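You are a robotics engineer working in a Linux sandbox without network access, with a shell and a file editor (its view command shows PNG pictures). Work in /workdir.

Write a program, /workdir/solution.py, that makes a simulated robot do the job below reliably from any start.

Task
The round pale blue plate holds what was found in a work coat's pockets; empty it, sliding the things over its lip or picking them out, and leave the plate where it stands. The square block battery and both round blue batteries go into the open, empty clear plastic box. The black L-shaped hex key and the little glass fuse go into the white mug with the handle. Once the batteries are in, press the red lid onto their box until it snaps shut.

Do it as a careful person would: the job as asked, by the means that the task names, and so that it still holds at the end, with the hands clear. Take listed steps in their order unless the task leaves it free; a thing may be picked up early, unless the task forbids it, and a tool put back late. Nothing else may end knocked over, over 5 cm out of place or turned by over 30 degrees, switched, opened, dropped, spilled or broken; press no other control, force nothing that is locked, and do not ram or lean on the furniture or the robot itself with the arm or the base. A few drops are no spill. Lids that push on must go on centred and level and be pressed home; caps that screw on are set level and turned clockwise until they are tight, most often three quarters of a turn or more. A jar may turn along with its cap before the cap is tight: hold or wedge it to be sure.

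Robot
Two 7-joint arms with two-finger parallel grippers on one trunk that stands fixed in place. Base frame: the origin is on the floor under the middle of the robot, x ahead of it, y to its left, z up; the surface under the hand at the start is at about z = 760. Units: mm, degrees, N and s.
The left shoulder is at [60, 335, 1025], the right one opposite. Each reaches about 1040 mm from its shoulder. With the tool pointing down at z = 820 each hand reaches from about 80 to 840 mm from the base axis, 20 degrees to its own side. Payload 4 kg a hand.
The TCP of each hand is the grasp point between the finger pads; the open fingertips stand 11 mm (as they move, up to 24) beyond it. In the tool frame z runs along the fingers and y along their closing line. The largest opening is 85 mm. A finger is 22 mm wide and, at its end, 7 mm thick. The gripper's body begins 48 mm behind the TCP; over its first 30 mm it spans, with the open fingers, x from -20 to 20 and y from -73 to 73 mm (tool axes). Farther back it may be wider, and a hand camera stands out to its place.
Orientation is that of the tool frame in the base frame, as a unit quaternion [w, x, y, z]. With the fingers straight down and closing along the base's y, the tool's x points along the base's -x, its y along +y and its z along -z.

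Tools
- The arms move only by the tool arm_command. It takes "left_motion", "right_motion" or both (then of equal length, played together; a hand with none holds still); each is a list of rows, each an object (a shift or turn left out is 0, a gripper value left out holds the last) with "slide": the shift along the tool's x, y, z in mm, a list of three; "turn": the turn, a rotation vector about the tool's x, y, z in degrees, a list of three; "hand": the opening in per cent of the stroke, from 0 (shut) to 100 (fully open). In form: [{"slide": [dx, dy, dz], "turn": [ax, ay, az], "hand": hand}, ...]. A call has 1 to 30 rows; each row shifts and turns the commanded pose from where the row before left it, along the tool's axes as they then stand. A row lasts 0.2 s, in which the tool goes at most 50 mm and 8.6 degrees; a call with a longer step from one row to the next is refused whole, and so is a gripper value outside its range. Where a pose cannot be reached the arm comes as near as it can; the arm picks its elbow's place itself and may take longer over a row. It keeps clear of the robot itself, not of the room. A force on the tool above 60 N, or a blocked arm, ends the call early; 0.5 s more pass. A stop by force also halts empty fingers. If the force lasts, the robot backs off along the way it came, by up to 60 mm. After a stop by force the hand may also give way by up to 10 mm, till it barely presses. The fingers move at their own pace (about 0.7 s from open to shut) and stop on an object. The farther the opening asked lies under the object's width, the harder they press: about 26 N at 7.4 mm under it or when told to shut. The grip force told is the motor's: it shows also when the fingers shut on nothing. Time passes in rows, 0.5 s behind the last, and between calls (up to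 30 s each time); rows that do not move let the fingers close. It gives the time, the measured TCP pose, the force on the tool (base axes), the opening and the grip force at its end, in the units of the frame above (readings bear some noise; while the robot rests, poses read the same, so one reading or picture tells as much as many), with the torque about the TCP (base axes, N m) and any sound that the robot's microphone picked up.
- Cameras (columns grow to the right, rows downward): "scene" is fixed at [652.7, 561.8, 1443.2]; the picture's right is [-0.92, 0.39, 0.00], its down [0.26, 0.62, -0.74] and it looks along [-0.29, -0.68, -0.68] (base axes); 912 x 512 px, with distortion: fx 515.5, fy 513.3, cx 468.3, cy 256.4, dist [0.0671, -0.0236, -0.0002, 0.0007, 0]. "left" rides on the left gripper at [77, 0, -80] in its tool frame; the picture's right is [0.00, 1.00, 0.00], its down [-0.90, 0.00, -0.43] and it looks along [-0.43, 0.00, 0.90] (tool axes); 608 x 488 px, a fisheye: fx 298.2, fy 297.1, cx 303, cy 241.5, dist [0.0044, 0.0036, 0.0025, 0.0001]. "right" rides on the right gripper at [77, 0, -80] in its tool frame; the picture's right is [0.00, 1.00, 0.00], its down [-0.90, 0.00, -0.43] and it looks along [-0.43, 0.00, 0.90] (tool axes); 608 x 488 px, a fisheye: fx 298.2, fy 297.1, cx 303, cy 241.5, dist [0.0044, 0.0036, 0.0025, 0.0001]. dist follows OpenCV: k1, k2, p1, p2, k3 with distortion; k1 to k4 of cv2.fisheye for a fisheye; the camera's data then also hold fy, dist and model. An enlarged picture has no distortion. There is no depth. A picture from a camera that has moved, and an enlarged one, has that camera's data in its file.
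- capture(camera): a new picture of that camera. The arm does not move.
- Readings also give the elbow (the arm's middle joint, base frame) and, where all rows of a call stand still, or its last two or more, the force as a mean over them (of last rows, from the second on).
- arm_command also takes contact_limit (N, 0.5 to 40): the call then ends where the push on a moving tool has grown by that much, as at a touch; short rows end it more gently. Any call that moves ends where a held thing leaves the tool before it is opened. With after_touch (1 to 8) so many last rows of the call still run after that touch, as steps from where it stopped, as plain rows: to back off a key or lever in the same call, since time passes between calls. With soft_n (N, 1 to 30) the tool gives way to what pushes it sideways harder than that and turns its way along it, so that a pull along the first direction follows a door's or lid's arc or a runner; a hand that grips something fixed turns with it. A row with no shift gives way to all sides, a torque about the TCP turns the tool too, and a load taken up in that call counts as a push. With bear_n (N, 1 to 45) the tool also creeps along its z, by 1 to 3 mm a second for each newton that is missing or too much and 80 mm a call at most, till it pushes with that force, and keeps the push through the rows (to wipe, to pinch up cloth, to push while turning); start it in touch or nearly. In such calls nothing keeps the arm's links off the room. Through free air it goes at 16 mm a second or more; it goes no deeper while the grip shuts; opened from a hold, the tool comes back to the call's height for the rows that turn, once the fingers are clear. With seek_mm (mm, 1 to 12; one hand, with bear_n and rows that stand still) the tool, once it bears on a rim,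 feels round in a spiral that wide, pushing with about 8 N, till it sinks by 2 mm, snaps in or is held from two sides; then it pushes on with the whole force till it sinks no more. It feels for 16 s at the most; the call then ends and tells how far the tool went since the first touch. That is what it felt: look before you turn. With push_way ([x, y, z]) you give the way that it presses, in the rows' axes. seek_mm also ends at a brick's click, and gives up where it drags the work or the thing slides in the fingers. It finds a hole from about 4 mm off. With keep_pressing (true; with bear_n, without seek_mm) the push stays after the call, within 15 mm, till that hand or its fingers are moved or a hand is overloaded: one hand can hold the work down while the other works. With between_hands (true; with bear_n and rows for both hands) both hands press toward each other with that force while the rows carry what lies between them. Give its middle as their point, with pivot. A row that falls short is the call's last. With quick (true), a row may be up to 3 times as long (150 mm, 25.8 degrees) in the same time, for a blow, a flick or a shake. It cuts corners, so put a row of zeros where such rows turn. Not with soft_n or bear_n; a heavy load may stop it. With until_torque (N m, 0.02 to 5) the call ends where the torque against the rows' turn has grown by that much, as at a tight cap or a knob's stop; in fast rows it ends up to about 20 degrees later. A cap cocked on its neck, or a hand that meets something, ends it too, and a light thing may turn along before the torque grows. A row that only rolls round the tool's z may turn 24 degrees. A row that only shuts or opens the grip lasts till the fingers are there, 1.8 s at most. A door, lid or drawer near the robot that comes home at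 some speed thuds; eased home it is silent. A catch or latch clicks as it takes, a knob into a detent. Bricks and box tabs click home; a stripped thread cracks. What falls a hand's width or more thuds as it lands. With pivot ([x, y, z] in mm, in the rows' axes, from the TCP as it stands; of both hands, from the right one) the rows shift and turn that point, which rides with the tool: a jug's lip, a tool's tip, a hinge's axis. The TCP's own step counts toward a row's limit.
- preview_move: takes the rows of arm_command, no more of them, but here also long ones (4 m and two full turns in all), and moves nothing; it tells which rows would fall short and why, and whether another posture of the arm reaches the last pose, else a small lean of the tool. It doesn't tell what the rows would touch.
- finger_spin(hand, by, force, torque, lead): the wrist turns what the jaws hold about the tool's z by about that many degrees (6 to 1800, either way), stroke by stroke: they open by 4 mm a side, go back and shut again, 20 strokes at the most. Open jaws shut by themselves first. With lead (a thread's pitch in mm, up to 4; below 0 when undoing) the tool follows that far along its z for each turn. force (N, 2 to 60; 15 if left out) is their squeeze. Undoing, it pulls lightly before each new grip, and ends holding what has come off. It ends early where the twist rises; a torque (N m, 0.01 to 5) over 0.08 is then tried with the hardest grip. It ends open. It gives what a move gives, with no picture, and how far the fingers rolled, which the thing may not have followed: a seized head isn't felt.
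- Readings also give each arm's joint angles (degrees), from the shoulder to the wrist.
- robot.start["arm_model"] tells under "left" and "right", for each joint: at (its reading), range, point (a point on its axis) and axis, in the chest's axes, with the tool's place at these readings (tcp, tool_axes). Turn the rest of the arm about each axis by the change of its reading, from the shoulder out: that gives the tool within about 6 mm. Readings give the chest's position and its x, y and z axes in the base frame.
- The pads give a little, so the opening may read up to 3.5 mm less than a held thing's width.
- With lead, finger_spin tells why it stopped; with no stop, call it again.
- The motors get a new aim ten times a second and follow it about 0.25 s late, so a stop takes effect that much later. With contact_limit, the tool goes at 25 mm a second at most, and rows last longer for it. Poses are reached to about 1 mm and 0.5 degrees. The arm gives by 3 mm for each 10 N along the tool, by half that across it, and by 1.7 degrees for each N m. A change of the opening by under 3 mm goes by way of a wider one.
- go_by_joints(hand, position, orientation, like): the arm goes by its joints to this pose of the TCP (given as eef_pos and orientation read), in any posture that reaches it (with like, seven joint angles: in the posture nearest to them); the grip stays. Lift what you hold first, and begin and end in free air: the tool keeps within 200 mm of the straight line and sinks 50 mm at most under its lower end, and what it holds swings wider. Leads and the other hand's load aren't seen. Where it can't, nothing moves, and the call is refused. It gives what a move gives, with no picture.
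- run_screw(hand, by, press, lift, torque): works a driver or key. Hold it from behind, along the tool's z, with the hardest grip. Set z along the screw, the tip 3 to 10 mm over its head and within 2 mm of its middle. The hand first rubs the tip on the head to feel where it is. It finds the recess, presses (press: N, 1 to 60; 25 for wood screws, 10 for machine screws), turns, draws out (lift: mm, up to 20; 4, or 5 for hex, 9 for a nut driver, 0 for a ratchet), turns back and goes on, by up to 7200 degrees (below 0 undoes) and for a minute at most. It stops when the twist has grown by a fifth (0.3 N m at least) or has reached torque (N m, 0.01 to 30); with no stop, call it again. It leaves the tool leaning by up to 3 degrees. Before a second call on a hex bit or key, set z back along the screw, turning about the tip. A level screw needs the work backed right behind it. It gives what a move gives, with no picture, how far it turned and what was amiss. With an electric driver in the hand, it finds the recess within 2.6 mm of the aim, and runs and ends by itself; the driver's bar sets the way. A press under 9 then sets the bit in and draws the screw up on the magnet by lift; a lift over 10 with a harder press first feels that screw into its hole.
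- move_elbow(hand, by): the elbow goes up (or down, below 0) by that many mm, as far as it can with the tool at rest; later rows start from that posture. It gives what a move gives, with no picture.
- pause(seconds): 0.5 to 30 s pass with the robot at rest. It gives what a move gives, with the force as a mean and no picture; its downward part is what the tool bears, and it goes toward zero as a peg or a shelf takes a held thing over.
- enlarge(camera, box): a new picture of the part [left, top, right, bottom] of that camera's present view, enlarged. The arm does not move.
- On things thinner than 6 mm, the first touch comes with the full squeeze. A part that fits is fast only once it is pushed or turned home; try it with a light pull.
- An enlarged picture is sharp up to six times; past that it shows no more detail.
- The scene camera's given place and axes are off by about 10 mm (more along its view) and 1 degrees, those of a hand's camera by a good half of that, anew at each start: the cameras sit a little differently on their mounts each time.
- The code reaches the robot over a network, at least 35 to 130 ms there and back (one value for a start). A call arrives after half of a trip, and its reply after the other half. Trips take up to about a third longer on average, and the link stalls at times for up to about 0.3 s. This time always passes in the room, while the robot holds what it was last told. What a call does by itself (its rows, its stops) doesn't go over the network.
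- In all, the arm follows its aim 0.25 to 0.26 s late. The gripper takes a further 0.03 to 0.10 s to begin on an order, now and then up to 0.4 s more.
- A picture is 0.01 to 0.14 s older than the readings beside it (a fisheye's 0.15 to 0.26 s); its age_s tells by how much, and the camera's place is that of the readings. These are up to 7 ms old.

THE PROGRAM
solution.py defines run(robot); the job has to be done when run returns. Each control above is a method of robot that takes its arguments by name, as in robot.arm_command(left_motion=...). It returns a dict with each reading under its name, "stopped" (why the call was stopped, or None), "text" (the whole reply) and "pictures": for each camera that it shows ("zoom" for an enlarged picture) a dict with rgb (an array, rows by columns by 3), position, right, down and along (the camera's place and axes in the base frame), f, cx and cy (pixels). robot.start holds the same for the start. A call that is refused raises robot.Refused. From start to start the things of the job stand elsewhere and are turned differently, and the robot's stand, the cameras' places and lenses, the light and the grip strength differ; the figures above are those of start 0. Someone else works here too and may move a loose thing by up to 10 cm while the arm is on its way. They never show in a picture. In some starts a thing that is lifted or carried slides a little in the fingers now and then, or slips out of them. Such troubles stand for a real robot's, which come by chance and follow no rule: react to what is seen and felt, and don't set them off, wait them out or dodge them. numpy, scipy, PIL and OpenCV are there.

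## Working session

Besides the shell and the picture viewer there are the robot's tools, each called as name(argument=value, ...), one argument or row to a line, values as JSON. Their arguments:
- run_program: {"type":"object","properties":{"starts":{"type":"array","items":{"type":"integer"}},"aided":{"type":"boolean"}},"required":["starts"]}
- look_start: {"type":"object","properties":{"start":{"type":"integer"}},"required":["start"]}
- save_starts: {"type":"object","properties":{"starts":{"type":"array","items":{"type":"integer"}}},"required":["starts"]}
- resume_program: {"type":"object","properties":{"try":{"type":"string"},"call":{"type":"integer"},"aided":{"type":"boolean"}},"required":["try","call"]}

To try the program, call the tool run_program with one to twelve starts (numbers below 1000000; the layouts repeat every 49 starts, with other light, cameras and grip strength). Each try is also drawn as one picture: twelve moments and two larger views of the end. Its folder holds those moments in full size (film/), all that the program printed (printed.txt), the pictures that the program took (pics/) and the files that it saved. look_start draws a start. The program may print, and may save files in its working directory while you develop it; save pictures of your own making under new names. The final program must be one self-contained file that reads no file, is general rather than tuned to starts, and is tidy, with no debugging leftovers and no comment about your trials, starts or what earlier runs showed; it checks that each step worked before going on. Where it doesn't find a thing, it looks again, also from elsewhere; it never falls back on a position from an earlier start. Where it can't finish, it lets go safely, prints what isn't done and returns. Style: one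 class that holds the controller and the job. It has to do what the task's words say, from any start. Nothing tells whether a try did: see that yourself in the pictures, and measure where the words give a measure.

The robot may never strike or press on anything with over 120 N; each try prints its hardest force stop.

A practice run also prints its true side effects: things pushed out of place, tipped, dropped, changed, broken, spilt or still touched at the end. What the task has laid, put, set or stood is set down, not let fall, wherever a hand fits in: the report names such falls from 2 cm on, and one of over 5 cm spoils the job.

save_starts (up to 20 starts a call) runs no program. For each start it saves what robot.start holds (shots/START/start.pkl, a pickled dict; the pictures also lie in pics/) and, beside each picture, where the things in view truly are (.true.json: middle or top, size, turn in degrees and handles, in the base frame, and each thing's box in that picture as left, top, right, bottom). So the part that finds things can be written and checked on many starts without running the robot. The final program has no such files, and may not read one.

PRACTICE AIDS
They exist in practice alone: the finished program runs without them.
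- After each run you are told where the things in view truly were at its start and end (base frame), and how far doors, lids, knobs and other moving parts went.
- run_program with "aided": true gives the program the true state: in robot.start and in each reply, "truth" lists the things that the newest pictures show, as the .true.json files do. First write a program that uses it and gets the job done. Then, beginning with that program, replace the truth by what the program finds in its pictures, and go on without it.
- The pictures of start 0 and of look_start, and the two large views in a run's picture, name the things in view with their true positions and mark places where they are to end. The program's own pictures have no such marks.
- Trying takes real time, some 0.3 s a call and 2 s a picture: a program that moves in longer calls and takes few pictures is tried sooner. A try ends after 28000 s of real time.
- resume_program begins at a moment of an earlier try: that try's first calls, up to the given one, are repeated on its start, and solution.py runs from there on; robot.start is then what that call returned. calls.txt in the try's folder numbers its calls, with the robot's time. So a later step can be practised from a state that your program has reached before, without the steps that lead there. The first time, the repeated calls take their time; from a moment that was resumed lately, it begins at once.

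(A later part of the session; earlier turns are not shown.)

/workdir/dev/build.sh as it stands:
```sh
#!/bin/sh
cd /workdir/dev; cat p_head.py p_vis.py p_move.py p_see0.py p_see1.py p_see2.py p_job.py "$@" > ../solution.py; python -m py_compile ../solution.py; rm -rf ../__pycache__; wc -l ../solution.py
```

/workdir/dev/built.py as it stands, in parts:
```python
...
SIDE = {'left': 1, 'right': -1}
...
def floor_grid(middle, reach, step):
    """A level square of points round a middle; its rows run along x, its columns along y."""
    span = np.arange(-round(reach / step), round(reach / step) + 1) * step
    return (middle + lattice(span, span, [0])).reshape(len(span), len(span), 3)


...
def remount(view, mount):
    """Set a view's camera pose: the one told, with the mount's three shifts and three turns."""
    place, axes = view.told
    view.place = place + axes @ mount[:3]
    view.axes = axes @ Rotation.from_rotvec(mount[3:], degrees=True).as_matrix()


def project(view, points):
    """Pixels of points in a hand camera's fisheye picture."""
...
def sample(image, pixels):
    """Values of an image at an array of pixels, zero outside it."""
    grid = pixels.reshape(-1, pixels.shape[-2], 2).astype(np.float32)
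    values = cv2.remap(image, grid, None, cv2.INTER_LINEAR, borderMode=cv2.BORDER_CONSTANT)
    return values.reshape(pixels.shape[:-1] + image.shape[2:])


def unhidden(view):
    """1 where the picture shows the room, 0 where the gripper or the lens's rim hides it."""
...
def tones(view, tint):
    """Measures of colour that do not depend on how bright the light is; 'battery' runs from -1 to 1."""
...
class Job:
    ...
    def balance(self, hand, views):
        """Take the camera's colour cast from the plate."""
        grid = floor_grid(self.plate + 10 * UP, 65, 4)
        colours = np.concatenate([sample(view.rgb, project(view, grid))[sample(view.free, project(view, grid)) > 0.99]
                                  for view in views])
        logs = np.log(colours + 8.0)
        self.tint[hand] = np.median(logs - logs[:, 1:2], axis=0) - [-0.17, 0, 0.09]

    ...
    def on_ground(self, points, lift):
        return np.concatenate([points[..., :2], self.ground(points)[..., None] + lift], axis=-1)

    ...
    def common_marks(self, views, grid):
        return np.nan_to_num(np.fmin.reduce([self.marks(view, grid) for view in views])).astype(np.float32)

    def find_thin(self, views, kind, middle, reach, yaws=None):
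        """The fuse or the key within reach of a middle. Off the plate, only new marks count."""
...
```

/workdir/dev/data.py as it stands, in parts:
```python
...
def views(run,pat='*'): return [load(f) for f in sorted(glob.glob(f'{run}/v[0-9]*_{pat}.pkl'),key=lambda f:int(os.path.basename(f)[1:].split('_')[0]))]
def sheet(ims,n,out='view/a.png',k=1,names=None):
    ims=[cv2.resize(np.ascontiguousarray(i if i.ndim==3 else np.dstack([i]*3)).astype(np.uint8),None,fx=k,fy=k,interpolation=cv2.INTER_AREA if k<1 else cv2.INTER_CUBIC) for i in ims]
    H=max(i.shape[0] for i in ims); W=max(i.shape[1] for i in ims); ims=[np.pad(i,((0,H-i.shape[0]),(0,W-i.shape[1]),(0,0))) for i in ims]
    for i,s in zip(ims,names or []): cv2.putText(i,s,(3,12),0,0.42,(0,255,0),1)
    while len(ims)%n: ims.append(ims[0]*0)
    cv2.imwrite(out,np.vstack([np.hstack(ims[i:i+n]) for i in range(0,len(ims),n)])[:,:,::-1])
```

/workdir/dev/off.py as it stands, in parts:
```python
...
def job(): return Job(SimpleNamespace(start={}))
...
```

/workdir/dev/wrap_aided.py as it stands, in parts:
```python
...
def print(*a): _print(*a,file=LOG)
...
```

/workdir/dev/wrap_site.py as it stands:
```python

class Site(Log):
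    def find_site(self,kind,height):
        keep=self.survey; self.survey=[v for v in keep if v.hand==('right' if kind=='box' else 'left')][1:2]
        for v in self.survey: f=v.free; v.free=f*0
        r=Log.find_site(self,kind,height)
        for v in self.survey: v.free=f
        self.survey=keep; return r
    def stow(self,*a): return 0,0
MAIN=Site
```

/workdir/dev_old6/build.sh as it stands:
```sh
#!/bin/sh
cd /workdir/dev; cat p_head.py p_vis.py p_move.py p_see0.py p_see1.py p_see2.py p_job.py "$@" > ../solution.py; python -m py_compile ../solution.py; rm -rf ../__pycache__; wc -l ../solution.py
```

run_program(
  starts=[4,38],
  aided=true,
)

```text
start 4: the program ran to its end; ended at 91 s after 63 calls; force stops 0; side effects: none; picture: runs/045_start4/film.png
truly, at the start (base frame, mm): block battery middle [529.0, -3.0, 788.0], turned -90.0 degrees; food box middle [590.0, 340.0, 797.0], turned -90.0 degrees; aa battery middle [478.0, 56.0, 771.0], turned -94.0 degrees; aa battery middle [447.0, 18.0, 772.0], turned -88.0 degrees; glass fuse middle [539.0, 67.0, 767.0], turned -90.0 degrees; mug middle [405.0, -309.0, 807.0], turned 91.0 degrees; hex key middle [501.0, 30.0, 767.0], turned 0.0 degrees; cross bit middle [374.0, 292.0, 775.0], turned 10.0 degrees; precision screwdriver middle [377.0, 234.0, 772.0], turned 10.0 degrees; old toothbrush middle [398.0, 301.0, 771.0], turned -79.0 degrees; screwdriver swivel cap middle [380.0, 167.0, 769.0], turned to 0.0 degrees (shut 0.0, open 360.0); plate middle [497.0, 32.0, 774.0], turned -90.0 degrees; thin black cable middle [423.0, 150.0, 763.0]; tweezer leaf middle [440.0, 361.0, 767.0], turned to 3.2 degrees (shut 3.0, open 0.0); brown wire middle [379.0, -31.0, 762.0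]; white wire middle [372.0, -38.0, 762.0]
truly, at the end (base frame, mm): block battery middle [529.0, -3.0, 788.0], turned -90.0 degrees; food box middle [590.0, 340.0, 797.0], turned -90.0 degrees; aa battery middle [478.0, 56.0, 771.0], turned -94.0 degrees; aa battery middle [447.0, 18.0, 772.0], turned -88.0 degrees; glass fuse middle [539.0, 67.0, 767.0], turned -90.0 degrees; mug middle [405.0, -309.0, 807.0], turned 91.0 degrees; hex key middle [501.0, 30.0, 767.0], turned 0.0 degrees; charging port plate middle [397.0, 432.0, 769.0], turned -90.0 degrees; tweezer leaf middle [440.0, 361.0, 767.0], turned to 3.2 degrees (shut 3.0, open 0.0); screen flex cable middle [444.0, 428.0, 770.0], turned -90.0 degrees; old toothbrush middle [398.0, 301.0, 771.0], turned -79.0 degrees; bent tweezers middle [445.0, 369.0, 763.0], turned 41.0 degrees; cross bit middle [374.0, 292.0, 775.0], turned 10.0 degrees; speaker module middle [394.0, 447.0, 767.0], turned -90.0 degrees; board flex cable middle [443.0, 449.0, 770.0], turned -90.0 degrees; phone battery middle [445.0, 447.0, 768.0], turned -90.0 degrees
truly, parts that move: screwdriver swivel cap turns from 0 (shut) to 360 (open) degrees: 0 at the start, 0 to 0 on the way, 0 at the end; tweezer leaf turns from 3 (shut) to 0 (open) degrees: 3.2 at the start, 3.2 to 3.2 on the way, 3.2 at the end; kitchen scale tare button slides from 0 (shut) to 2 (open) mm: -0 at the start, -0 to -0 on the way, -0 at the end
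Not done: the round batteries into the box; the block battery into the box; the glass fuse into the mug; the hex key into the mug; the lid onto the box until it snaps shut

start 38: the program ran to its end; ended at 90 s after 57 calls; force stops 0; side effects: none; picture: runs/045_start38/film.png
truly, at the start (base frame, mm): block battery middle [378.0, -103.0, 788.0], turned -90.0 degrees; food box middle [440.0, 240.0, 797.0], turned -90.0 degrees; aa battery middle [328.0, -44.0, 771.0], turned -94.0 degrees; aa battery middle [297.0, -82.0, 772.0], turned -88.0 degrees; glass fuse middle [389.0, -33.0, 767.0], turned -90.0 degrees; mug middle [343.0, -376.0, 807.0], turned 11.0 degrees; hex key middle [351.0, -70.0, 767.0], turned 0.0 degrees; black extension lead middle [401.0, 72.0, 765.0]; extension lead plug middle [523.0, 11.0, 768.0], turned -51.0 degrees; alcohol dispenser middle [640.0, 90.0, 801.0], turned -90.0 degrees; extension lead coupler middle [482.0, -21.0, 768.0], turned -57.0 degrees; tweezer leaf middle [290.0, 261.0, 767.0], turned to 3.2 degrees (shut 3.0, open 0.0); bent tweezers middle [295.0, 269.0, 763.0], turned 41.0 degrees; lid middle [560.0, -150.0, 778.0], turned -90.0 degrees; old toothbrush middle [248.0, 201.0, 771.0], turned -79.0 degrees; thin black cable middle [273.0, 50.0, 763.0]
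truly, at the end (base frame, mm): block battery middle [378.0, -103.0, 788.0], turned -90.0 degrees; food box middle [440.0, 240.0, 797.0], turned -90.0 degrees; aa battery middle [328.0, -44.0, 771.0], turned -94.0 degrees; aa battery middle [297.0, -82.0, 772.0], turned -88.0 degrees; glass fuse middle [389.0, -33.0, 767.0], turned -90.0 degrees; mug middle [343.0, -376.0, 807.0], turned 11.0 degrees; hex key middle [351.0, -70.0, 767.0], turned 0.0 degrees; kitchen scale tare button middle [484.0, -395.0, 779.0], slid to -0.0 (shut 0.0, open 2.0); used cotton swab middle [409.0, 387.0, 765.0], turned -69.0 degrees; syringe middle [423.0, 427.0, 771.0], turned -4.0 degrees; syringe plunger middle [424.0, 461.0, 774.0], slid to -0.0 (shut 0.0, open 42.0); silicone repair mat middle [368.0, 378.0, 763.0], turned -90.0 degrees; sensor ribbon middle [311.0, 403.0, 775.0]; flex bracket middle [336.0, 338.0, 770.0], turned -90.0 degrees; used cotton swab middle [370.0, 448.0, 765.0], turned 147.0 degrees; opened phone middle [307.0, 347.0, 767.0], turned -90.0 degrees
truly, parts that move: tweezer leaf turns from 3 (shut) to 0 (open) degrees: 3.2 at the start, 3.2 to 3.2 on the way, 3.2 at the end; kitchen scale tare button slides from 0 (shut) to 2 (open) mm: -0 at the start, -0 to -0 on the way, -0 at the end; screwdriver swivel cap turns from 0 (shut) to 360 (open) degrees: 0 at the start, 0 to 0 on the way, 0 at the end; syringe plunger slides from 0 (shut) to 42 (open) mm: -0 at the start, -0 to -0 on the way, -0 at the end
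Not done: the round batteries into the box; the block battery into the box; the glass fuse into the mug; the hex key into the mug; the lid onto the box until it snaps shut
```

```bash
cd /workdir; grep '^[!#]' runs/045_*/log.txt; dev/build.sh wrap_log.py
```

```text
runs/045_start38/log.txt:! site box 2 [346.9 -67.4 760. ] [439.8 239.4 825.7] 90 0.92
runs/045_start38/log.txt:! site mug 4 [346.9 -67.4 760. ] [ 325.7 -380.   854.5] 0 0.76
runs/045_start38/log.txt:! site lid 2 [346.9 -67.4 760. ] [ 559.4 -150.   786.3] 88 0.92
runs/045_start4/log.txt:! site box 2 [496.   32.7 760. ] [589.8 338.9 825.1] 90 0.65
runs/045_start4/log.txt:! site mug 6 [496.   32.7 760. ] [ 403.8 -327.3  853.9] 0 0.98
runs/045_start4/log.txt:! site lid 2 [496.   32.7 760. ] [709.6 -52.3 782.8] 88 0.93
1363 ../solution.py
```

run_program(
  starts=[5013,5015,5016,5017,5019,5020,5022,5024,5025,5026,5028,5029],
)

```text
start 5013: the program ran to its end; ended at 413 s after 278 calls; force stops 0; side effects: none; picture: runs/046_start5013/film.png
truly, at the start (base frame, mm): block battery middle [379.0, -53.0, 788.0], turned -90.0 degrees; food box middle [440.0, 290.0, 797.0], turned -90.0 degrees; aa battery middle [328.0, 6.0, 771.0], turned -94.0 degrees; aa battery middle [297.0, -32.0, 772.0], turned -88.0 degrees; glass fuse middle [389.0, 17.0, 767.0], turned -90.0 degrees; mug middle [243.0, -266.0, 807.0], turned -105.0 degrees; hex key middle [351.0, -20.0, 767.0], turned 0.0 degrees; lid middle [560.0, -100.0, 778.0], turned -90.0 degrees; plate middle [347.0, -18.0, 774.0], turned -90.0 degrees; extension lead coupler middle [482.0, 29.0, 768.0], turned -57.0 degrees; kitchen scale middle [570.0, -290.0, 769.0], turned -90.0 degrees; extension lead plug middle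 [523.0, 61.0, 768.0], turned -51.0 degrees; kitchen scale tare button middle [484.0, -345.0, 779.0], slid to -0.0 (shut 0.0, open 2.0); brown wire middle [229.0, -81.0, 762.0]; white wire middle [222.0, -88.0, 762.0]; red wire tangle middle [208.0, -82.0, 762.0], turned -89.0 degrees
truly, at the end (base frame, mm): food box middle [440.0, 290.0, 796.0], turned -90.0 degrees; mug middle [244.0, -267.0, 807.0], turned -105.0 degrees; hex key middle [238.0, -256.0, 809.0], turned 68.0 degrees; lid middle [440.0, 290.0, 826.0], turned -90.0 degrees; kitchen scale tare button middle [484.0, -345.0, 779.0], slid to -0.0 (shut 0.0, open 2.0); flex bracket middle [336.0, 388.0, 770.0], turned -90.0 degrees; used cotton swab middle [409.0, 437.0, 765.0], turned -69.0 degrees; silicone repair mat middle [368.0, 428.0, 763.0], turned -90.0 degrees; opened phone middle [307.0, 397.0, 767.0], turned -90.0 degrees; sensor ribbon middle [311.0, 453.0, 775.0]; screen flex cable middle [294.0, 378.0, 770.0], turned -90.0 degrees; board flex cable middle [293.0, 399.0, 770.0], turned -90.0 degrees; phone battery middle [295.0, 397.0, 768.0], turned -90.0 degrees; used cotton swab middle [370.0, 498.0, 765.0], turned 147.0 degrees; tweezer leaf middle [290.0, 311.0, 767.0], turned to 3.2 degrees (shut 3.0, open 0.0); bent tweezers middle [295.0, 319.0, 763.0], turned 41.0 degrees
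truly, parts that move: kitchen scale tare button slides from 0 (shut) to 2 (open) mm: -0 at the start, -0 to -0 on the way, -0 at the end; tweezer leaf turns from 3 (shut) to 0 (open) degrees: 3.2 at the start, 3.2 to 3.2 on the way, 3.2 at the end; screwdriver swivel cap turns from 0 (shut) to 360 (open) degrees: 0 at the start, 0 to 0 on the way, 0 at the end
Done.

start 5015: the program ran to its end; ended at 436 s after 280 calls; force stops 0; side effects: none; picture: runs/046_start5015/film.png
truly, at the start (base frame, mm): block battery middle [379.0, -53.0, 788.0], turned -90.0 degrees; food box middle [440.0, 290.0, 797.0], turned -90.0 degrees; aa battery middle [328.0, 6.0, 771.0], turned -94.0 degrees; aa battery middle [297.0, -32.0, 772.0], turned -88.0 degrees; glass fuse middle [389.0, 17.0, 767.0], turned -90.0 degrees; mug middle [370.0, -236.0, 807.0], turned -91.0 degrees; hex key middle [351.0, -20.0, 767.0], turned 0.0 degrees; lid middle [560.0, -100.0, 778.0], turned -90.0 degrees; plate middle [347.0, -18.0, 774.0], turned -90.0 degrees; extension lead coupler middle [482.0, 29.0, 768.0], turned -57.0 degrees; black extension lead middle [401.0, 122.0, 765.0]; extension lead plug middle [523.0, 61.0, 768.0], turned -51.0 degrees; kitchen scale middle [570.0, -290.0, 769.0], turned -90.0 degrees; kitchen scale tare button middle [484.0, -345.0, 779.0], slid to -0.0 (shut 0.0, open 2.0); brown wire middle [229.0, -81.0, 762.0]; old toothbrush middle [248.0, 251.0, 771.0], turned -79.0 degrees
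truly, at the end (base frame, mm): food box middle [440.0, 290.0, 796.0], turned -90.0 degrees; glass fuse middle [371.0, -229.0, 770.0], turned -92.0 degrees; mug middle [370.0, -236.0, 807.0], turned -91.0 degrees; hex key middle [362.0, -225.0, 810.0], turned 72.0 degrees; lid middle [440.0, 290.0, 826.0], turned -90.0 degrees; kitchen scale tare button middle [484.0, -345.0, 779.0], slid to -0.0 (shut 0.0, open 2.0); flex bracket middle [336.0, 388.0, 770.0], turned -90.0 degrees; battery bracket middle [339.0, 421.0, 770.0], turned -90.0 degrees; used cotton swab middle [409.0, 437.0, 765.0], turned -69.0 degrees; silicone repair mat middle [368.0, 428.0, 763.0], turned -90.0 degrees; opened phone middle [307.0, 397.0, 767.0], turned -90.0 degrees; sensor ribbon middle [311.0, 453.0, 775.0]; screen flex cable middle [294.0, 378.0, 770.0], turned -90.0 degrees; board flex cable middle [293.0, 399.0, 770.0], turned -90.0 degrees; syringe middle [423.0, 477.0, 771.0], turned -4.0 degrees; phone battery middle [295.0, 397.0, 768.0], turned -90.0 degrees
truly, parts that move: kitchen scale tare button slides from 0 (shut) to 2 (open) mm: -0 at the start, -0 to -0 on the way, -0 at the end; tweezer leaf turns from 3 (shut) to 0 (open) degrees: 3.2 at the start, 3.2 to 3.2 on the way, 3.2 at the end; screwdriver swivel cap turns from 0 (shut) to 360 (open) degrees: 0 at the start, 0 to 0 on the way, 0 at the end; syringe plunger slides from 0 (shut) to 42 (open) mm: -0 at the start, -0 to -0 on the way, -0 at the end
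Done.

start 5016: the program ran to its end; ended at 487 s after 323 calls; force stops 0; side effects: none; picture: runs/046_start5016/film.png
truly, at the start (base frame, mm): block battery middle [379.0, -53.0, 788.0], turned -90.0 degrees; food box middle [440.0, 290.0, 797.0], turned -90.0 degrees; aa battery middle [328.0, 6.0, 771.0], turned -94.0 degrees; aa battery middle [297.0, -32.0, 772.0], turned -88.0 degrees; glass fuse middle [389.0, 17.0, 767.0], turned -90.0 degrees; mug middle [274.0, -284.0, 807.0], turned 86.0 degrees; hex key middle [351.0, -20.0, 767.0], turned 0.0 degrees; lid middle [560.0, -100.0, 778.0], turned -90.0 degrees; spudger middle [564.0, 362.0, 762.0], turned -81.0 degrees; plate middle [347.0, -18.0, 774.0], turned -90.0 degrees; clean cotton swab middle [623.0, 273.0, 762.0], turned -4.0 degrees; clean cotton swab middle [627.0, 256.0, 762.0], turned -7.0 degrees; alcohol dispenser middle [640.0, 140.0, 801.0], turned -90.0 degrees; black extension lead middle [401.0, 122.0, 765.0]; clean cotton swab middle [630.0, 241.0, 762.0], turned -10.0 degrees; flex bracket middle [336.0, 388.0, 770.0], turned -90.0 degrees
truly, at the end (base frame, mm): food box middle [440.0, 290.0, 796.0], turned -90.0 degrees; aa battery middle [441.0, 263.0, 777.0], turned -1.0 degrees; glass fuse middle [263.0, -308.0, 770.0], turned -136.0 degrees; mug middle [274.0, -284.0, 807.0], turned 86.0 degrees; hex key middle [266.0, -306.0, 809.0], turned 66.0 degrees; lid middle [440.0, 290.0, 826.0], turned -91.0 degrees; kitchen scale tare button middle [484.0, -345.0, 779.0], slid to -0.0 (shut 0.0, open 2.0); flex bracket middle [336.0, 388.0, 770.0], turned -90.0 degrees; used cotton swab middle [409.0, 437.0, 765.0], turned -69.0 degrees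; silicone repair mat middle [368.0, 428.0, 763.0], turned -90.0 degrees; opened phone middle [307.0, 397.0, 767.0], turned -90.0 degrees; sensor ribbon middle [311.0, 453.0, 775.0]; screen flex cable middle [294.0, 378.0, 770.0], turned -90.0 degrees; board flex cable middle [293.0, 399.0, 770.0], turned -90.0 degrees; syringe middle [423.0, 477.0, 771.0], turned -4.0 degrees; phone battery middle [295.0, 397.0, 768.0], turned -90.0 degrees
truly, parts that move: kitchen scale tare button slides from 0 (shut) to 2 (open) mm: -0 at the start, -0 to -0 on the way, -0 at the end; tweezer leaf turns from 3 (shut) to 0 (open) degrees: 3.2 at the start, 3.2 to 3.2 on the way, 3.2 at the end; screwdriver swivel cap turns from 0 (shut) to 360 (open) degrees: 0 at the start, 0 to 0 on the way, 0 at the end; syringe plunger slides from 0 (shut) to 42 (open) mm: -0 at the start, -0 to -0 on the way, -0 at the end
Done.

start 5017: the program ran to its end; ended at 744 s after 458 calls; force stops 0; side effects: none; picture: runs/046_start5017/film.png
truly, at the start (base frame, mm): block battery middle [378.0, -103.0, 788.0], turned -90.0 degrees; food box middle [440.0, 240.0, 797.0], turned -90.0 degrees; aa battery middle [328.0, -44.0, 771.0], turned -94.0 degrees; aa battery middle [297.0, -82.0, 772.0], turned -88.0 degrees; glass fuse middle [389.0, -33.0, 767.0], turned -90.0 degrees; mug middle [307.0, -410.0, 807.0], turned -176.0 degrees; hex key middle [351.0, -70.0, 767.0], turned 0.0 degrees; kitchen scale tare button middle [484.0, -395.0, 779.0], slid to -0.0 (shut 0.0, open 2.0); kitchen scale middle [570.0, -340.0, 769.0], turned -90.0 degrees; lid middle [560.0, -150.0, 778.0], turned -90.0 degrees; plate middle [347.0, -68.0, 774.0], turned -90.0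 degrees; black extension lead middle [401.0, 72.0, 765.0]; extension lead coupler middle [482.0, -21.0, 768.0], turned -57.0 degrees; thin black cable middle [273.0, 50.0, 763.0]; precision screwdriver middle [227.0, 134.0, 772.0], turned 10.0 degrees; screwdriver swivel cap middle [230.0, 67.0, 769.0], turned to 0.0 degrees (shut 0.0, open 360.0)
truly, at the end (base frame, mm): food box middle [441.0, 240.0, 796.0], turned -90.0 degrees; glass fuse middle [309.0, -422.0, 770.0], turned -69.0 degrees; mug middle [307.0, -410.0, 807.0], turned -176.0 degrees; hex key middle [313.0, -413.0, 811.0], turned 50.0 degrees; lid middle [441.0, 240.0, 826.0], turned -90.0 degrees; kitchen scale tare button middle [484.0, -395.0, 779.0], slid to -0.0 (shut 0.0, open 2.0); used cotton swab middle [409.0, 387.0, 765.0], turned -69.0 degrees; battery bracket middle [339.0, 371.0, 770.0], turned -90.0 degrees; silicone repair mat middle [368.0, 378.0, 763.0], turned -90.0 degrees; sensor ribbon middle [311.0, 403.0, 775.0]; flex bracket middle [336.0, 338.0, 770.0], turned -90.0 degrees; used cotton swab middle [370.0, 448.0, 765.0], turned 147.0 degrees; opened phone middle [307.0, 347.0, 767.0], turned -90.0 degrees; board flex cable middle [293.0, 349.0, 770.0], turned -90.0 degrees; phone battery middle [295.0, 347.0, 768.0], turned -90.0 degrees; screen flex cable middle [294.0, 328.0, 770.0], turned -90.0 degrees
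truly, parts that move: kitchen scale tare button slides from 0 (shut) to 2 (open) mm: -0 at the start, -0 to -0 on the way, -0 at the end; screwdriver swivel cap turns from 0 (shut) to 360 (open) degrees: 0 at the start, 0 to 0 on the way, 0 at the end; tweezer leaf turns from 3 (shut) to 0 (open) degrees: 3.2 at the start, 3.2 to 3.2 on the way, 3.2 at the end; syringe plunger slides from 0 (shut) to 42 (open) mm: -0 at the start, -0 to -0 on the way, -0 at the end
Done.

start 5019: the program ran to its end; ended at 401 s after 272 calls; force stops 0; side effects: none; picture: runs/046_start5019/film.png
truly, at the start (base frame, mm): block battery middle [429.0, -53.0, 788.0], turned -90.0 degrees; food box middle [490.0, 290.0, 797.0], turned -90.0 degrees; aa battery middle [378.0, 6.0, 771.0], turned -94.0 degrees; aa battery middle [347.0, -32.0, 772.0], turned -88.0 degrees; glass fuse middle [439.0, 17.0, 767.0], turned -90.0 degrees; mug middle [390.0, -295.0, 807.0], turned -122.0 degrees; hex key middle [401.0, -20.0, 767.0], turned 0.0 degrees; old toothbrush middle [298.0, 251.0, 771.0], turned -79.0 degrees; cross bit middle [274.0, 242.0, 775.0], turned 10.0 degrees; tweezer leaf middle [340.0, 311.0, 767.0], turned to 3.2 degrees (shut 3.0, open 0.0); bent tweezers middle [345.0, 319.0, 763.0], turned 41.0 degrees; black extension lead middle [451.0, 122.0, 765.0]; precision screwdriver middle [277.0, 184.0, 772.0], turned 10.0 degrees; plate middle [397.0, -18.0, 774.0], turned -90.0 degrees; screen flex cable middle [343.0, 378.0, 770.0], turned -90.0 degrees; brown wire middle [279.0, -81.0, 762.0]
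truly, at the end (base frame, mm): food box middle [490.0, 290.0, 796.0], turned -90.0 degrees; aa battery middle [492.0, 321.0, 777.0], turned 0.0 degrees; aa battery middle [493.0, 266.0, 777.0], turned 0.0 degrees; glass fuse middle [378.0, -283.0, 770.0], turned -92.0 degrees; mug middle [391.0, -295.0, 807.0], turned -123.0 degrees; hex key middle [392.0, -287.0, 812.0], turned 62.0 degrees; lid middle [490.0, 290.0, 826.0], turned -90.0 degrees; flex bracket middle [386.0, 388.0, 770.0], turned -90.0 degrees; battery bracket middle [388.0, 421.0, 770.0], turned -90.0 degrees; screen flex cable middle [343.0, 378.0, 770.0], turned -90.0 degrees; board flex cable middle [343.0, 399.0, 770.0], turned -90.0 degrees; sensor ribbon middle [361.0, 453.0, 775.0]; opened phone middle [357.0, 397.0, 767.0], turned -90.0 degrees; phone battery middle [345.0, 397.0, 768.0], turned -90.0 degrees; silicone repair mat middle [418.0, 428.0, 763.0], turned -90.0 degrees; used cotton swab middle [459.0, 437.0, 765.0], turned -69.0 degrees
truly, parts that move: tweezer leaf turns from 3 (shut) to 0 (open) degrees: 3.2 at the start, 3.2 to 3.2 on the way, 3.2 at the end; kitchen scale tare button slides from 0 (shut) to 2 (open) mm: -0 at the start, -0 to -0 on the way, -0 at the end; screwdriver swivel cap turns from 0 (shut) to 360 (open) degrees: 0 at the start, 0 to 0 on the way, 0 at the end; syringe plunger slides from 0 (shut) to 42 (open) mm: -0 at the start, -0 to -0 on the way, -0 at the end
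Done.

start 5020: the program ran to its end; ended at 412 s after 267 calls; force stops 0; side effects: none; picture: runs/046_start5020/film.png
truly, at the start (base frame, mm): block battery middle [429.0, -3.0, 788.0], turned -90.0 degrees; food box middle [490.0, 340.0, 797.0], turned -90.0 degrees; aa battery middle [378.0, 56.0, 771.0], turned -94.0 degrees; aa battery middle [347.0, 18.0, 772.0], turned -88.0 degrees; glass fuse middle [439.0, 67.0, 767.0], turned -90.0 degrees; mug middle [340.0, -201.0, 807.0], turned -137.0 degrees; hex key middle [401.0, 30.0, 767.0], turned 0.0 degrees; black extension lead middle [451.0, 172.0, 765.0]; precision screwdriver middle [277.0, 234.0, 772.0], turned 10.0 degrees; old toothbrush middle [298.0, 301.0, 771.0], turned -79.0 degrees; cross bit middle [274.0, 292.0, 775.0], turned 10.0 degrees; plate middle [397.0, 32.0, 774.0], turned -90.0 degrees; lid middle [610.0, -50.0, 778.0], turned -90.0 degrees; thin black cable middle [323.0, 150.0, 763.0]; screwdriver swivel cap middle [280.0, 167.0, 769.0], turned to 0.0 degrees (shut 0.0, open 360.0); tweezer leaf middle [340.0, 361.0, 767.0], turned to 3.2 degrees (shut 3.0, open 0.0)
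truly, at the end (base frame, mm): food box middle [490.0, 339.0, 796.0], turned -90.0 degrees; aa battery middle [493.0, 360.0, 777.0], turned 0.0 degrees; aa battery middle [491.0, 318.0, 777.0], turned 0.0 degrees; mug middle [340.0, -201.0, 807.0], turned -137.0 degrees; hex key middle [348.0, -195.0, 811.0], turned 72.0 degrees; lid middle [490.0, 339.0, 826.0], turned -90.0 degrees; flex bracket middle [386.0, 438.0, 770.0], turned -90.0 degrees; screen flex cable middle [344.0, 428.0, 770.0], turned -90.0 degrees; tweezer leaf middle [340.0, 361.0, 767.0], turned to 3.2 degrees (shut 3.0, open 0.0); bent tweezers middle [345.0, 369.0, 763.0], turned 41.0 degrees; board flex cable middle [343.0, 449.0, 770.0], turned -90.0 degrees; opened phone middle [357.0, 447.0, 767.0], turned -90.0 degrees; battery bracket middle [389.0, 471.0, 770.0], turned -90.0 degrees; phone battery middle [345.0, 447.0, 768.0], turned -90.0 degrees; sensor ribbon middle [361.0, 503.0, 775.0]; charging port plate middle [297.0, 432.0, 769.0], turned -90.0 degrees
truly, parts that move: screwdriver swivel cap turns from 0 (shut) to 360 (open) degrees: 0 at the start, 0 to 0 on the way, 0 at the end; tweezer leaf turns from 3 (shut) to 0 (open) degrees: 3.2 at the start, 3.2 to 3.2 on the way, 3.2 at the end; kitchen scale tare button slides from 0 (shut) to 2 (open) mm: -0 at the start, -0 to -0 on the way, -0 at the end
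Done.

start 5022: the program ran to its end; ended at 410 s after 278 calls; force stops 0; side effects: none; picture: runs/046_start5022/film.png
truly, at the start (base frame, mm): block battery middle [379.0, -53.0, 788.0], turned -90.0 degrees; food box middle [440.0, 290.0, 797.0], turned -90.0 degrees; aa battery middle [328.0, 6.0, 771.0], turned -94.0 degrees; aa battery middle [297.0, -32.0, 772.0], turned -88.0 degrees; glass fuse middle [389.0, 17.0, 767.0], turned -90.0 degrees; mug middle [323.0, -229.0, 807.0], turned -54.0 degrees; hex key middle [351.0, -20.0, 767.0], turned 0.0 degrees; tweezer leaf middle [290.0, 311.0, 767.0], turned to 3.2 degrees (shut 3.0, open 0.0); bent tweezers middle [295.0, 319.0, 763.0], turned 41.0 degrees; old toothbrush middle [248.0, 251.0, 771.0], turned -79.0 degrees; black extension lead middle [401.0, 122.0, 765.0]; flex bracket middle [336.0, 388.0, 770.0], turned -90.0 degrees; screen flex cable middle [294.0, 378.0, 770.0], turned -90.0 degrees; opened phone middle [307.0, 397.0, 767.0], turned -90.0 degrees; precision screwdriver middle [227.0, 184.0, 772.0], turned 10.0 degrees; board flex cable middle [293.0, 399.0, 770.0], turned -90.0 degrees
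truly, at the end (base frame, mm): food box middle [440.0, 290.0, 796.0], turned -90.0 degrees; glass fuse middle [301.0, -228.0, 770.0], turned -86.0 degrees; mug middle [323.0, -229.0, 807.0], turned -54.0 degrees; hex key middle [301.0, -225.0, 811.0], turned 71.0 degrees; lid middle [440.0, 290.0, 826.0], turned -90.0 degrees; kitchen scale tare button middle [484.0, -345.0, 779.0], slid to -0.0 (shut 0.0, open 2.0); flex bracket middle [336.0, 388.0, 770.0], turned -90.0 degrees; used cotton swab middle [409.0, 437.0, 765.0], turned -69.0 degrees; silicone repair mat middle [368.0, 428.0, 763.0], turned -90.0 degrees; opened phone middle [307.0, 397.0, 767.0], turned -90.0 degrees; sensor ribbon middle [311.0, 453.0, 775.0]; screen flex cable middle [294.0, 378.0, 770.0], turned -90.0 degrees; board flex cable middle [293.0, 399.0, 770.0], turned -90.0 degrees; phone battery middle [295.0, 397.0, 768.0], turned -90.0 degrees; used cotton swab middle [370.0, 498.0, 765.0], turned 147.0 degrees; tweezer leaf middle [290.0, 311.0, 767.0], turned to 3.2 degrees (shut 3.0, open 0.0)
truly, parts that move: tweezer leaf turns from 3 (shut) to 0 (open) degrees: 3.2 at the start, 3.2 to 3.2 on the way, 3.2 at the end; kitchen scale tare button slides from 0 (shut) to 2 (open) mm: -0 at the start, -0 to -0 on the way, -0 at the end; screwdriver swivel cap turns from 0 (shut) to 360 (open) degrees: 0 at the start, 0 to 0 on the way, 0 at the end
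Done.

start 5024: the program ran to its end; ended at 471 s after 298 calls; force stops 0; side effects: none; picture: runs/046_start5024/film.png
truly, at the start (base frame, mm): block battery middle [379.0, -53.0, 788.0], turned -90.0 degrees; food box middle [440.0, 290.0, 797.0], turned -90.0 degrees; aa battery middle [328.0, 6.0, 771.0], turned -94.0 degrees; aa battery middle [297.0, -32.0, 772.0], turned -88.0 degrees; glass fuse middle [389.0, 17.0, 767.0], turned -90.0 degrees; mug middle [285.0, -329.0, 807.0], turned 41.0 degrees; hex key middle [351.0, -20.0, 767.0], turned 0.0 degrees; lid middle [560.0, -100.0, 778.0], turned -90.0 degrees; black extension lead middle [401.0, 122.0, 765.0]; plate middle [347.0, -18.0, 774.0], turned -90.0 degrees; kitchen scale tare button middle [484.0, -345.0, 779.0], slid to -0.0 (shut 0.0, open 2.0); kitchen scale middle [570.0, -290.0, 769.0], turned -90.0 degrees; extension lead coupler middle [482.0, 29.0, 768.0], turned -57.0 degrees; extension lead plug middle [523.0, 61.0, 768.0], turned -51.0 degrees; old toothbrush middle [248.0, 251.0, 771.0], turned -79.0 degrees; tweezer leaf middle [290.0, 311.0, 767.0], turned to 3.2 degrees (shut 3.0, open 0.0)
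truly, at the end (base frame, mm): food box middle [440.0, 290.0, 796.0], turned -90.0 degrees; aa battery middle [443.0, 259.0, 777.0], turned 0.0 degrees; glass fuse middle [257.0, -347.0, 770.0], turned -125.0 degrees; mug middle [285.0, -329.0, 807.0], turned 41.0 degrees; hex key middle [263.0, -348.0, 812.0], turned 74.0 degrees; lid middle [440.0, 290.0, 826.0], turned -90.0 degrees; kitchen scale tare button middle [484.0, -345.0, 779.0], slid to -0.0 (shut 0.0, open 2.0); flex bracket middle [336.0, 388.0, 770.0], turned -90.0 degrees; used cotton swab middle [409.0, 437.0, 765.0], turned -69.0 degrees; silicone repair mat middle [368.0, 428.0, 763.0], turned -90.0 degrees; opened phone middle [307.0, 397.0, 767.0], turned -90.0 degrees; sensor ribbon middle [311.0, 453.0, 775.0]; screen flex cable middle [294.0, 378.0, 770.0], turned -90.0 degrees; board flex cable middle [293.0, 399.0, 770.0], turned -90.0 degrees; syringe middle [423.0, 477.0, 771.0], turned -4.0 degrees; phone battery middle [295.0, 397.0, 768.0], turned -90.0 degrees
truly, parts that move: kitchen scale tare button slides from 0 (shut) to 2 (open) mm: -0 at the start, -0 to -0 on the way, -0 at the end; tweezer leaf turns from 3 (shut) to 0 (open) degrees: 3.2 at the start, 3.2 to 3.2 on the way, 3.2 at the end; screwdriver swivel cap turns from 0 (shut) to 360 (open) degrees: 0 at the start, 0 to 0 on the way, 0 at the end; syringe plunger slides from 0 (shut) to 42 (open) mm: -0 at the start, -0 to -0 on the way, -0 at the end
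Done.

start 5025: the program ran to its end; ended at 401 s after 273 calls; force stops 0; side effects: none; picture: runs/046_start5025/film.png
truly, at the start (base frame, mm): block battery middle [428.0, -103.0, 788.0], turned -90.0 degrees; food box middle [490.0, 240.0, 797.0], turned -90.0 degrees; aa battery middle [378.0, -44.0, 771.0], turned -94.0 degrees; aa battery middle [347.0, -82.0, 772.0], turned -88.0 degrees; glass fuse middle [439.0, -33.0, 767.0], turned -90.0 degrees; mug middle [440.0, -310.0, 807.0], turned 107.0 degrees; hex key middle [401.0, -70.0, 767.0], turned 0.0 degrees; tweezer leaf middle [340.0, 261.0, 767.0], turned to 3.2 degrees (shut 3.0, open 0.0); plate middle [397.0, -68.0, 774.0], turned -90.0 degrees; old toothbrush middle [298.0, 201.0, 771.0], turned -79.0 degrees; bent tweezers middle [345.0, 269.0, 763.0], turned 41.0 degrees; black extension lead middle [451.0, 72.0, 765.0]; flex bracket middle [386.0, 338.0, 770.0], turned -90.0 degrees; brown wire middle [279.0, -131.0, 762.0]; screen flex cable middle [344.0, 328.0, 770.0], turned -90.0 degrees; white wire middle [272.0, -138.0, 762.0]
truly, at the end (base frame, mm): food box middle [490.0, 240.0, 796.0], turned -90.0 degrees; glass fuse middle [441.0, -324.0, 770.0], turned -79.0 degrees; mug middle [440.0, -310.0, 807.0], turned 107.0 degrees; hex key middle [448.0, -330.0, 814.0], turned 78.0 degrees; lid middle [490.0, 240.0, 826.0], turned -90.0 degrees; sensor ribbon middle [361.0, 403.0, 775.0]; flex bracket middle [386.0, 338.0, 770.0], turned -90.0 degrees; board flex cable middle [343.0, 349.0, 770.0], turned -90.0 degrees; opened phone middle [357.0, 347.0, 767.0], turned -90.0 degrees; silicone repair mat middle [418.0, 378.0, 763.0], turned -90.0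 degrees; phone battery middle [345.0, 347.0, 768.0], turned -90.0 degrees; screen flex cable middle [344.0, 328.0, 770.0], turned -90.0 degrees; used cotton swab middle [459.0, 387.0, 765.0], turned -69.0 degrees; used cotton swab middle [420.0, 448.0, 765.0], turned 147.0 degrees; syringe middle [473.0, 427.0, 771.0], turned -4.0 degrees; syringe plunger middle [474.0, 461.0, 774.0], slid to -0.0 (shut 0.0, open 42.0)
truly, parts that move: tweezer leaf turns from 3 (shut) to 0 (open) degrees: 3.2 at the start, 3.2 to 3.2 on the way, 3.2 at the end; screwdriver swivel cap turns from 0 (shut) to 360 (open) degrees: 0 at the start, 0 to 0 on the way, 0 at the end; kitchen scale tare button slides from 0 (shut) to 2 (open) mm: -0 at the start, -0 to -0 on the way, -0 at the end; syringe plunger slides from 0 (shut) to 42 (open) mm: -0 at the start, -0 to -0 on the way, -0 at the end
Done.

start 5026: the program ran to its end; ended at 421 s after 283 calls; force stops 0; side effects: none; picture: runs/046_start5026/film.png
truly, at the start (base frame, mm): block battery middle [429.0, -53.0, 788.0], turned -90.0 degrees; food box middle [490.0, 290.0, 797.0], turned -90.0 degrees; aa battery middle [378.0, 6.0, 771.0], turned -94.0 degrees; aa battery middle [347.0, -32.0, 772.0], turned -88.0 degrees; glass fuse middle [439.0, 17.0, 767.0], turned -90.0 degrees; mug middle [327.0, -317.0, 807.0], turned 11.0 degrees; hex key middle [401.0, -20.0, 767.0], turned 0.0 degrees; black extension lead middle [451.0, 122.0, 765.0]; old toothbrush middle [298.0, 251.0, 771.0], turned -79.0 degrees; precision screwdriver middle [277.0, 184.0, 772.0], turned 10.0 degrees; cross bit middle [274.0, 242.0, 775.0], turned 10.0 degrees; thin black cable middle [323.0, 100.0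, 763.0]; tweezer leaf middle [340.0, 311.0, 767.0], turned to 3.2 degrees (shut 3.0, open 0.0); bent tweezers middle [345.0, 319.0, 763.0], turned 41.0 degrees; screwdriver swivel cap middle [280.0, 117.0, 769.0], turned to 0.0 degrees (shut 0.0, open 360.0); extension lead plug middle [573.0, 61.0, 768.0], turned -51.0 degrees
truly, at the end (base frame, mm): food box middle [490.0, 290.0, 796.0], turned -90.0 degrees; aa battery middle [492.0, 282.0, 777.0], turned 0.0 degrees; mug middle [327.0, -317.0, 807.0], turned 11.0 degrees; hex key middle [297.0, -326.0, 809.0], turned 67.0 degrees; lid middle [490.0, 290.0, 826.0], turned -90.0 degrees; flex bracket middle [386.0, 388.0, 770.0], turned -90.0 degrees; screen flex cable middle [344.0, 378.0, 770.0], turned -90.0 degrees; board flex cable middle [343.0, 399.0, 770.0], turned -90.0 degrees; sensor ribbon middle [361.0, 453.0, 775.0]; opened phone middle [357.0, 397.0, 767.0], turned -90.0 degrees; phone battery middle [345.0, 397.0, 768.0], turned -90.0 degrees; silicone repair mat middle [418.0, 428.0, 763.0], turned -90.0 degrees; used cotton swab middle [459.0, 437.0, 765.0], turned -69.0 degrees; tweezer leaf middle [340.0, 311.0, 767.0], turned to 3.2 degrees (shut 3.0, open 0.0); charging port plate middle [297.0, 382.0, 769.0], turned -90.0 degrees; bent tweezers middle [345.0, 319.0, 763.0], turned 41.0 degrees
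truly, parts that move: tweezer leaf turns from 3 (shut) to 0 (open) degrees: 3.2 at the start, 3.2 to 3.2 on the way, 3.2 at the end; screwdriver swivel cap turns from 0 (shut) to 360 (open) degrees: 0 at the start, 0 to 0 on the way, 0 at the end; kitchen scale tare button slides from 0 (shut) to 2 (open) mm: -0 at the start, -0 to -0 on the way, -0 at the end; syringe plunger slides from 0 (shut) to 42 (open) mm: -0 at the start, -0 to -0 on the way, -0 at the end
Done.

start 5028: the program ran to its end; ended at 420 s after 272 calls; force stops 0; side effects: none; picture: runs/046_start5028/film.png
truly, at the start (base frame, mm): block battery middle [379.0, -53.0, 788.0], turned -90.0 degrees; food box middle [440.0, 290.0, 797.0], turned -90.0 degrees; aa battery middle [328.0, 6.0, 771.0], turned -94.0 degrees; aa battery middle [297.0, -32.0, 772.0], turned -88.0 degrees; glass fuse middle [389.0, 17.0, 767.0], turned -90.0 degrees; mug middle [350.0, -284.0, 807.0], turned -157.0 degrees; hex key middle [351.0, -20.0, 767.0], turned 0.0 degrees; lid middle [560.0, -100.0, 778.0], turned -90.0 degrees; plate middle [347.0, -18.0, 774.0], turned -90.0 degrees; extension lead coupler middle [482.0, 29.0, 768.0], turned -57.0 degrees; kitchen scale tare button middle [484.0, -345.0, 779.0], slid to -0.0 (shut 0.0, open 2.0); kitchen scale middle [570.0, -290.0, 769.0], turned -90.0 degrees; black extension lead middle [401.0, 122.0, 765.0]; extension lead plug middle [523.0, 61.0, 768.0], turned -51.0 degrees; tweezer leaf middle [290.0, 311.0, 767.0], turned to 3.2 degrees (shut 3.0, open 0.0); brown wire middle [229.0, -81.0, 762.0]
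truly, at the end (base frame, mm): food box middle [439.0, 289.0, 796.0], turned -90.0 degrees; aa battery middle [440.0, 309.0, 777.0], turned 0.0 degrees; aa battery middle [443.0, 266.0, 777.0], turned 1.0 degrees; glass fuse middle [384.0, -282.0, 770.0], turned -102.0 degrees; mug middle [350.0, -284.0, 807.0], turned -157.0 degrees; hex key middle [356.0, -285.0, 810.0], turned 65.0 degrees; lid middle [439.0, 289.0, 827.0], turned -90.0 degrees; kitchen scale tare button middle [484.0, -345.0, 779.0], slid to -0.0 (shut 0.0, open 2.0); flex bracket middle [336.0, 388.0, 770.0], turned -90.0 degrees; battery bracket middle [339.0, 421.0, 770.0], turned -90.0 degrees; used cotton swab middle [409.0, 437.0, 765.0], turned -69.0 degrees; silicone repair mat middle [368.0, 428.0, 763.0], turned -90.0 degrees; opened phone middle [307.0, 397.0, 767.0], turned -90.0 degrees; sensor ribbon middle [311.0, 453.0, 775.0]; screen flex cable middle [294.0, 378.0, 770.0], turned -90.0 degrees; board flex cable middle [293.0, 399.0, 770.0], turned -90.0 degrees
truly, parts that move: kitchen scale tare button slides from 0 (shut) to 2 (open) mm: -0 at the start, -0 to -0 on the way, -0 at the end; tweezer leaf turns from 3 (shut) to 0 (open) degrees: 3.2 at the start, 3.2 to 3.2 on the way, 3.2 at the end; screwdriver swivel cap turns from 0 (shut) to 360 (open) degrees: 0 at the start, 0 to 0 on the way, 0 at the end
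Done.

start 5029: the program ran to its end; ended at 408 s after 269 calls; force stops 0; side effects: none; picture: runs/046_start5029/film.png
truly, at the start (base frame, mm): block battery middle [429.0, -53.0, 788.0], turned -90.0 degrees; food box middle [490.0, 290.0, 797.0], turned -90.0 degrees; aa battery middle [378.0, 6.0, 771.0], turned -94.0 degrees; aa battery middle [347.0, -32.0, 772.0], turned -88.0 degrees; glass fuse middle [439.0, 17.0, 767.0], turned -90.0 degrees; mug middle [408.0, -306.0, 807.0], turned 50.0 degrees; hex key middle [401.0, -20.0, 767.0], turned 0.0 degrees; black extension lead middle [451.0, 122.0, 765.0]; tweezer leaf middle [340.0, 311.0, 767.0], turned to 3.2 degrees (shut 3.0, open 0.0); bent tweezers middle [345.0, 319.0, 763.0], turned 41.0 degrees; flex bracket middle [386.0, 388.0, 770.0], turned -90.0 degrees; old toothbrush middle [298.0, 251.0, 771.0], turned -79.0 degrees; screen flex cable middle [344.0, 378.0, 770.0], turned -90.0 degrees; spudger middle [614.0, 362.0, 762.0], turned -81.0 degrees; opened phone middle [357.0, 397.0, 767.0], turned -90.0 degrees; battery bracket middle [389.0, 421.0, 770.0], turned -90.0 degrees
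truly, at the end (base frame, mm): food box middle [490.0, 290.0, 796.0], turned -90.0 degrees; glass fuse middle [402.0, -333.0, 770.0], turned -90.0 degrees; mug middle [408.0, -307.0, 807.0], turned 51.0 degrees; hex key middle [387.0, -328.0, 809.0], turned 71.0 degrees; lid middle [490.0, 290.0, 826.0], turned -90.0 degrees; flex bracket middle [386.0, 388.0, 770.0], turned -90.0 degrees; screen flex cable middle [344.0, 378.0, 770.0], turned -90.0 degrees; board flex cable middle [343.0, 399.0, 770.0], turned -90.0 degrees; sensor ribbon middle [361.0, 453.0, 775.0]; opened phone middle [357.0, 397.0, 767.0], turned -90.0 degrees; phone battery middle [345.0, 397.0, 768.0], turned -90.0 degrees; silicone repair mat middle [418.0, 428.0, 763.0], turned -90.0 degrees; used cotton swab middle [459.0, 437.0, 765.0], turned -69.0 degrees; tweezer leaf middle [340.0, 311.0, 767.0], turned to 3.2 degrees (shut 3.0, open 0.0); charging port plate middle [297.0, 382.0, 769.0], turned -90.0 degrees; bent tweezers middle [345.0, 319.0, 763.0], turned 41.0 degrees
truly, parts that move: tweezer leaf turns from 3 (shut) to 0 (open) degrees: 3.2 at the start, 3.2 to 3.2 on the way, 3.2 at the end; kitchen scale tare button slides from 0 (shut) to 2 (open) mm: -0 at the start, -0 to -0 on the way, -0 at the end; screwdriver swivel cap turns from 0 (shut) to 360 (open) degrees: 0 at the start, 0 to 0 on the way, 0 at the end; syringe plunger slides from 0 (shut) to 42 (open) mm: -0 at the start, -0 to -0 on the way, -0 at the end
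Done.
```

```bash
cd /workdir; grep '^!' runs/046_*/log.txt | cut -c1-220; echo; grep -n 'heard' runs/046_*/log.txt | grep -v snap | cut -c1-220
```

```text
runs/046_start5016/log.txt:! lost key [ 380.9 -128.2  846.9] 0.0 ['carry', 'regrip_key']
runs/046_start5016/log.txt:! regrip_key False
runs/046_start5016/log.txt:! put_key_in_mug False
runs/046_start5016/log.txt:! update 39_arrived_r mug False [ 273.8 -302.8  855.2] -0.0 tilt 0.0 share 0.95 moved 0.2 
runs/046_start5016/log.txt:! arrived key False {'box': 1488, 'mug': np.int64(251)}
runs/046_start5017/log.txt:! lost block [ 378.4 -103.5  914.4] 9.2 ['carry', 'put_in_box']
runs/046_start5017/log.txt:! put_in_box False
runs/046_start5017/log.txt:! arrived block False {'box': 912, 'mug': 0.0}
runs/046_start5017/log.txt:! lost key [ 383.7 -203.1  981.2] 0.1 ['carry', 'aim_at_mug']
runs/046_start5017/log.txt:! put_key_in_mug False
runs/046_start5017/log.txt:! arrived key False {'box': 1844, 'mug': np.int64(154)}
runs/046_start5017/log.txt:! locate key 44 8 [   7.6 -140.9    2.5] (95.0, 36.0, 5.0) 286 score 0.43 cost 12.8 clash -0.0 pitch 20 
runs/046_start5017/log.txt:! lost key [ 365.8 -238.2  807.4] 0.0 ['take', 'take']
runs/046_start5017/log.txt:! pick False
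runs/046_start5017/log.txt:! locate key 53 8 [   9.6 -133.7    2.5] (95.0, 36.0, 5.0) 290 score 0.40 cost 13.3 clash -0.0 pitch 20 
runs/046_start5017/log.txt:! lost lid [494.6 290.8 914.8] 0.4 ['carry', 'lay_lid']
runs/046_start5017/log.txt:! lay_lid False
runs/046_start5017/log.txt:! update 66_look_for_lid_l lid False [574.9 283.2 786.9] 75.8 tilt 1.1 share 0.93 moved 112.0 
runs/046_start5024/log.txt:! lost key [318.  -35.8 914.3] 0.0 ['carry', 'regrip_key']
runs/046_start5024/log.txt:! regrip_key False
runs/046_start5024/log.txt:! put_key_in_mug False
runs/046_start5024/log.txt:! arrived key False {'box': 1436, 'mug': np.int64(173)}

runs/046_start5017/log.txt:217:  382.7 r carry<aim_at_mug           [ 383.5 -201.9  981.8] [-75  34   0] w 0.1 g 24.1 Fz -0.4  heard: thud
```

```bash
cd /workdir/dev; cat > s1.py <<'E'
from off import *
def setup2(run):
    V=views(run); J=job(); S=V[-1].state
    J.plate=S['plate']; J.box,J.mug,J.lid=(SimpleNamespace(**V[20].state[k]) for k in('box','mug','lid'))
    for h in SIDE: J.mount[h]=[v for v in V if v.hand==h][-1].mount
    for v in V: remount(v,J.mount[v.hand]); v.free=unhidden(v)
    J.survey=[v for v in V if 'survey' in v.tag]
    for h in SIDE: J.balance(h,[v for v in J.survey if v.hand==h])
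    for v in V: v.tones=tones(v,J.tint[v.hand])
    return J,V
if __name__=='__main__':
    J,V=setup2('/workdir/runs/046_start5017')
    print([v.tag for v in V[42:64]])
    mid=J.plate+[7,-140,0]; ims=[];names=[]
    grid=J.on_ground(floor_grid(mid,90,1.0),3)
    for i in (44,46,48,50):
        W=V[i:i+2]
        for v in W: ims.append(sample(v.rgb,project(v,grid))); names.append(v.tag)
        ims.append(J.common_marks(W,grid)[0]*255); names.append('marks')
        print(i,[(t.at-J.plate,t.yaw,t.score) for t in J.find_thin(W,'key',mid,60)])
    sheet(ims,6,'../view/a.png',1.2,names)
E
python s1.py
```

```text
['42_pick_r', '43_arrived_r', '44_locate_r', '45_locate_r', '46_locate_r', '47_locate_r', '48_locate_r', '49_locate_r', '50_locate_r', '51_locate_r', '52_pick_r', '53_locate_r', '54_locate_r', '55_locate_r', '56_locate_r', '57_locate_r', '58_locate_r', '59_locate_r', '60_locate_r', '61_pick_r', '62_aim_at_mug_r', '63_put_key_in_mug_r']
44 []
46 []
48 []
50 [(array([   8.2, -141.2,    2.5]), 286.0577338719089, np.float64(0.4269147614638011))]
```

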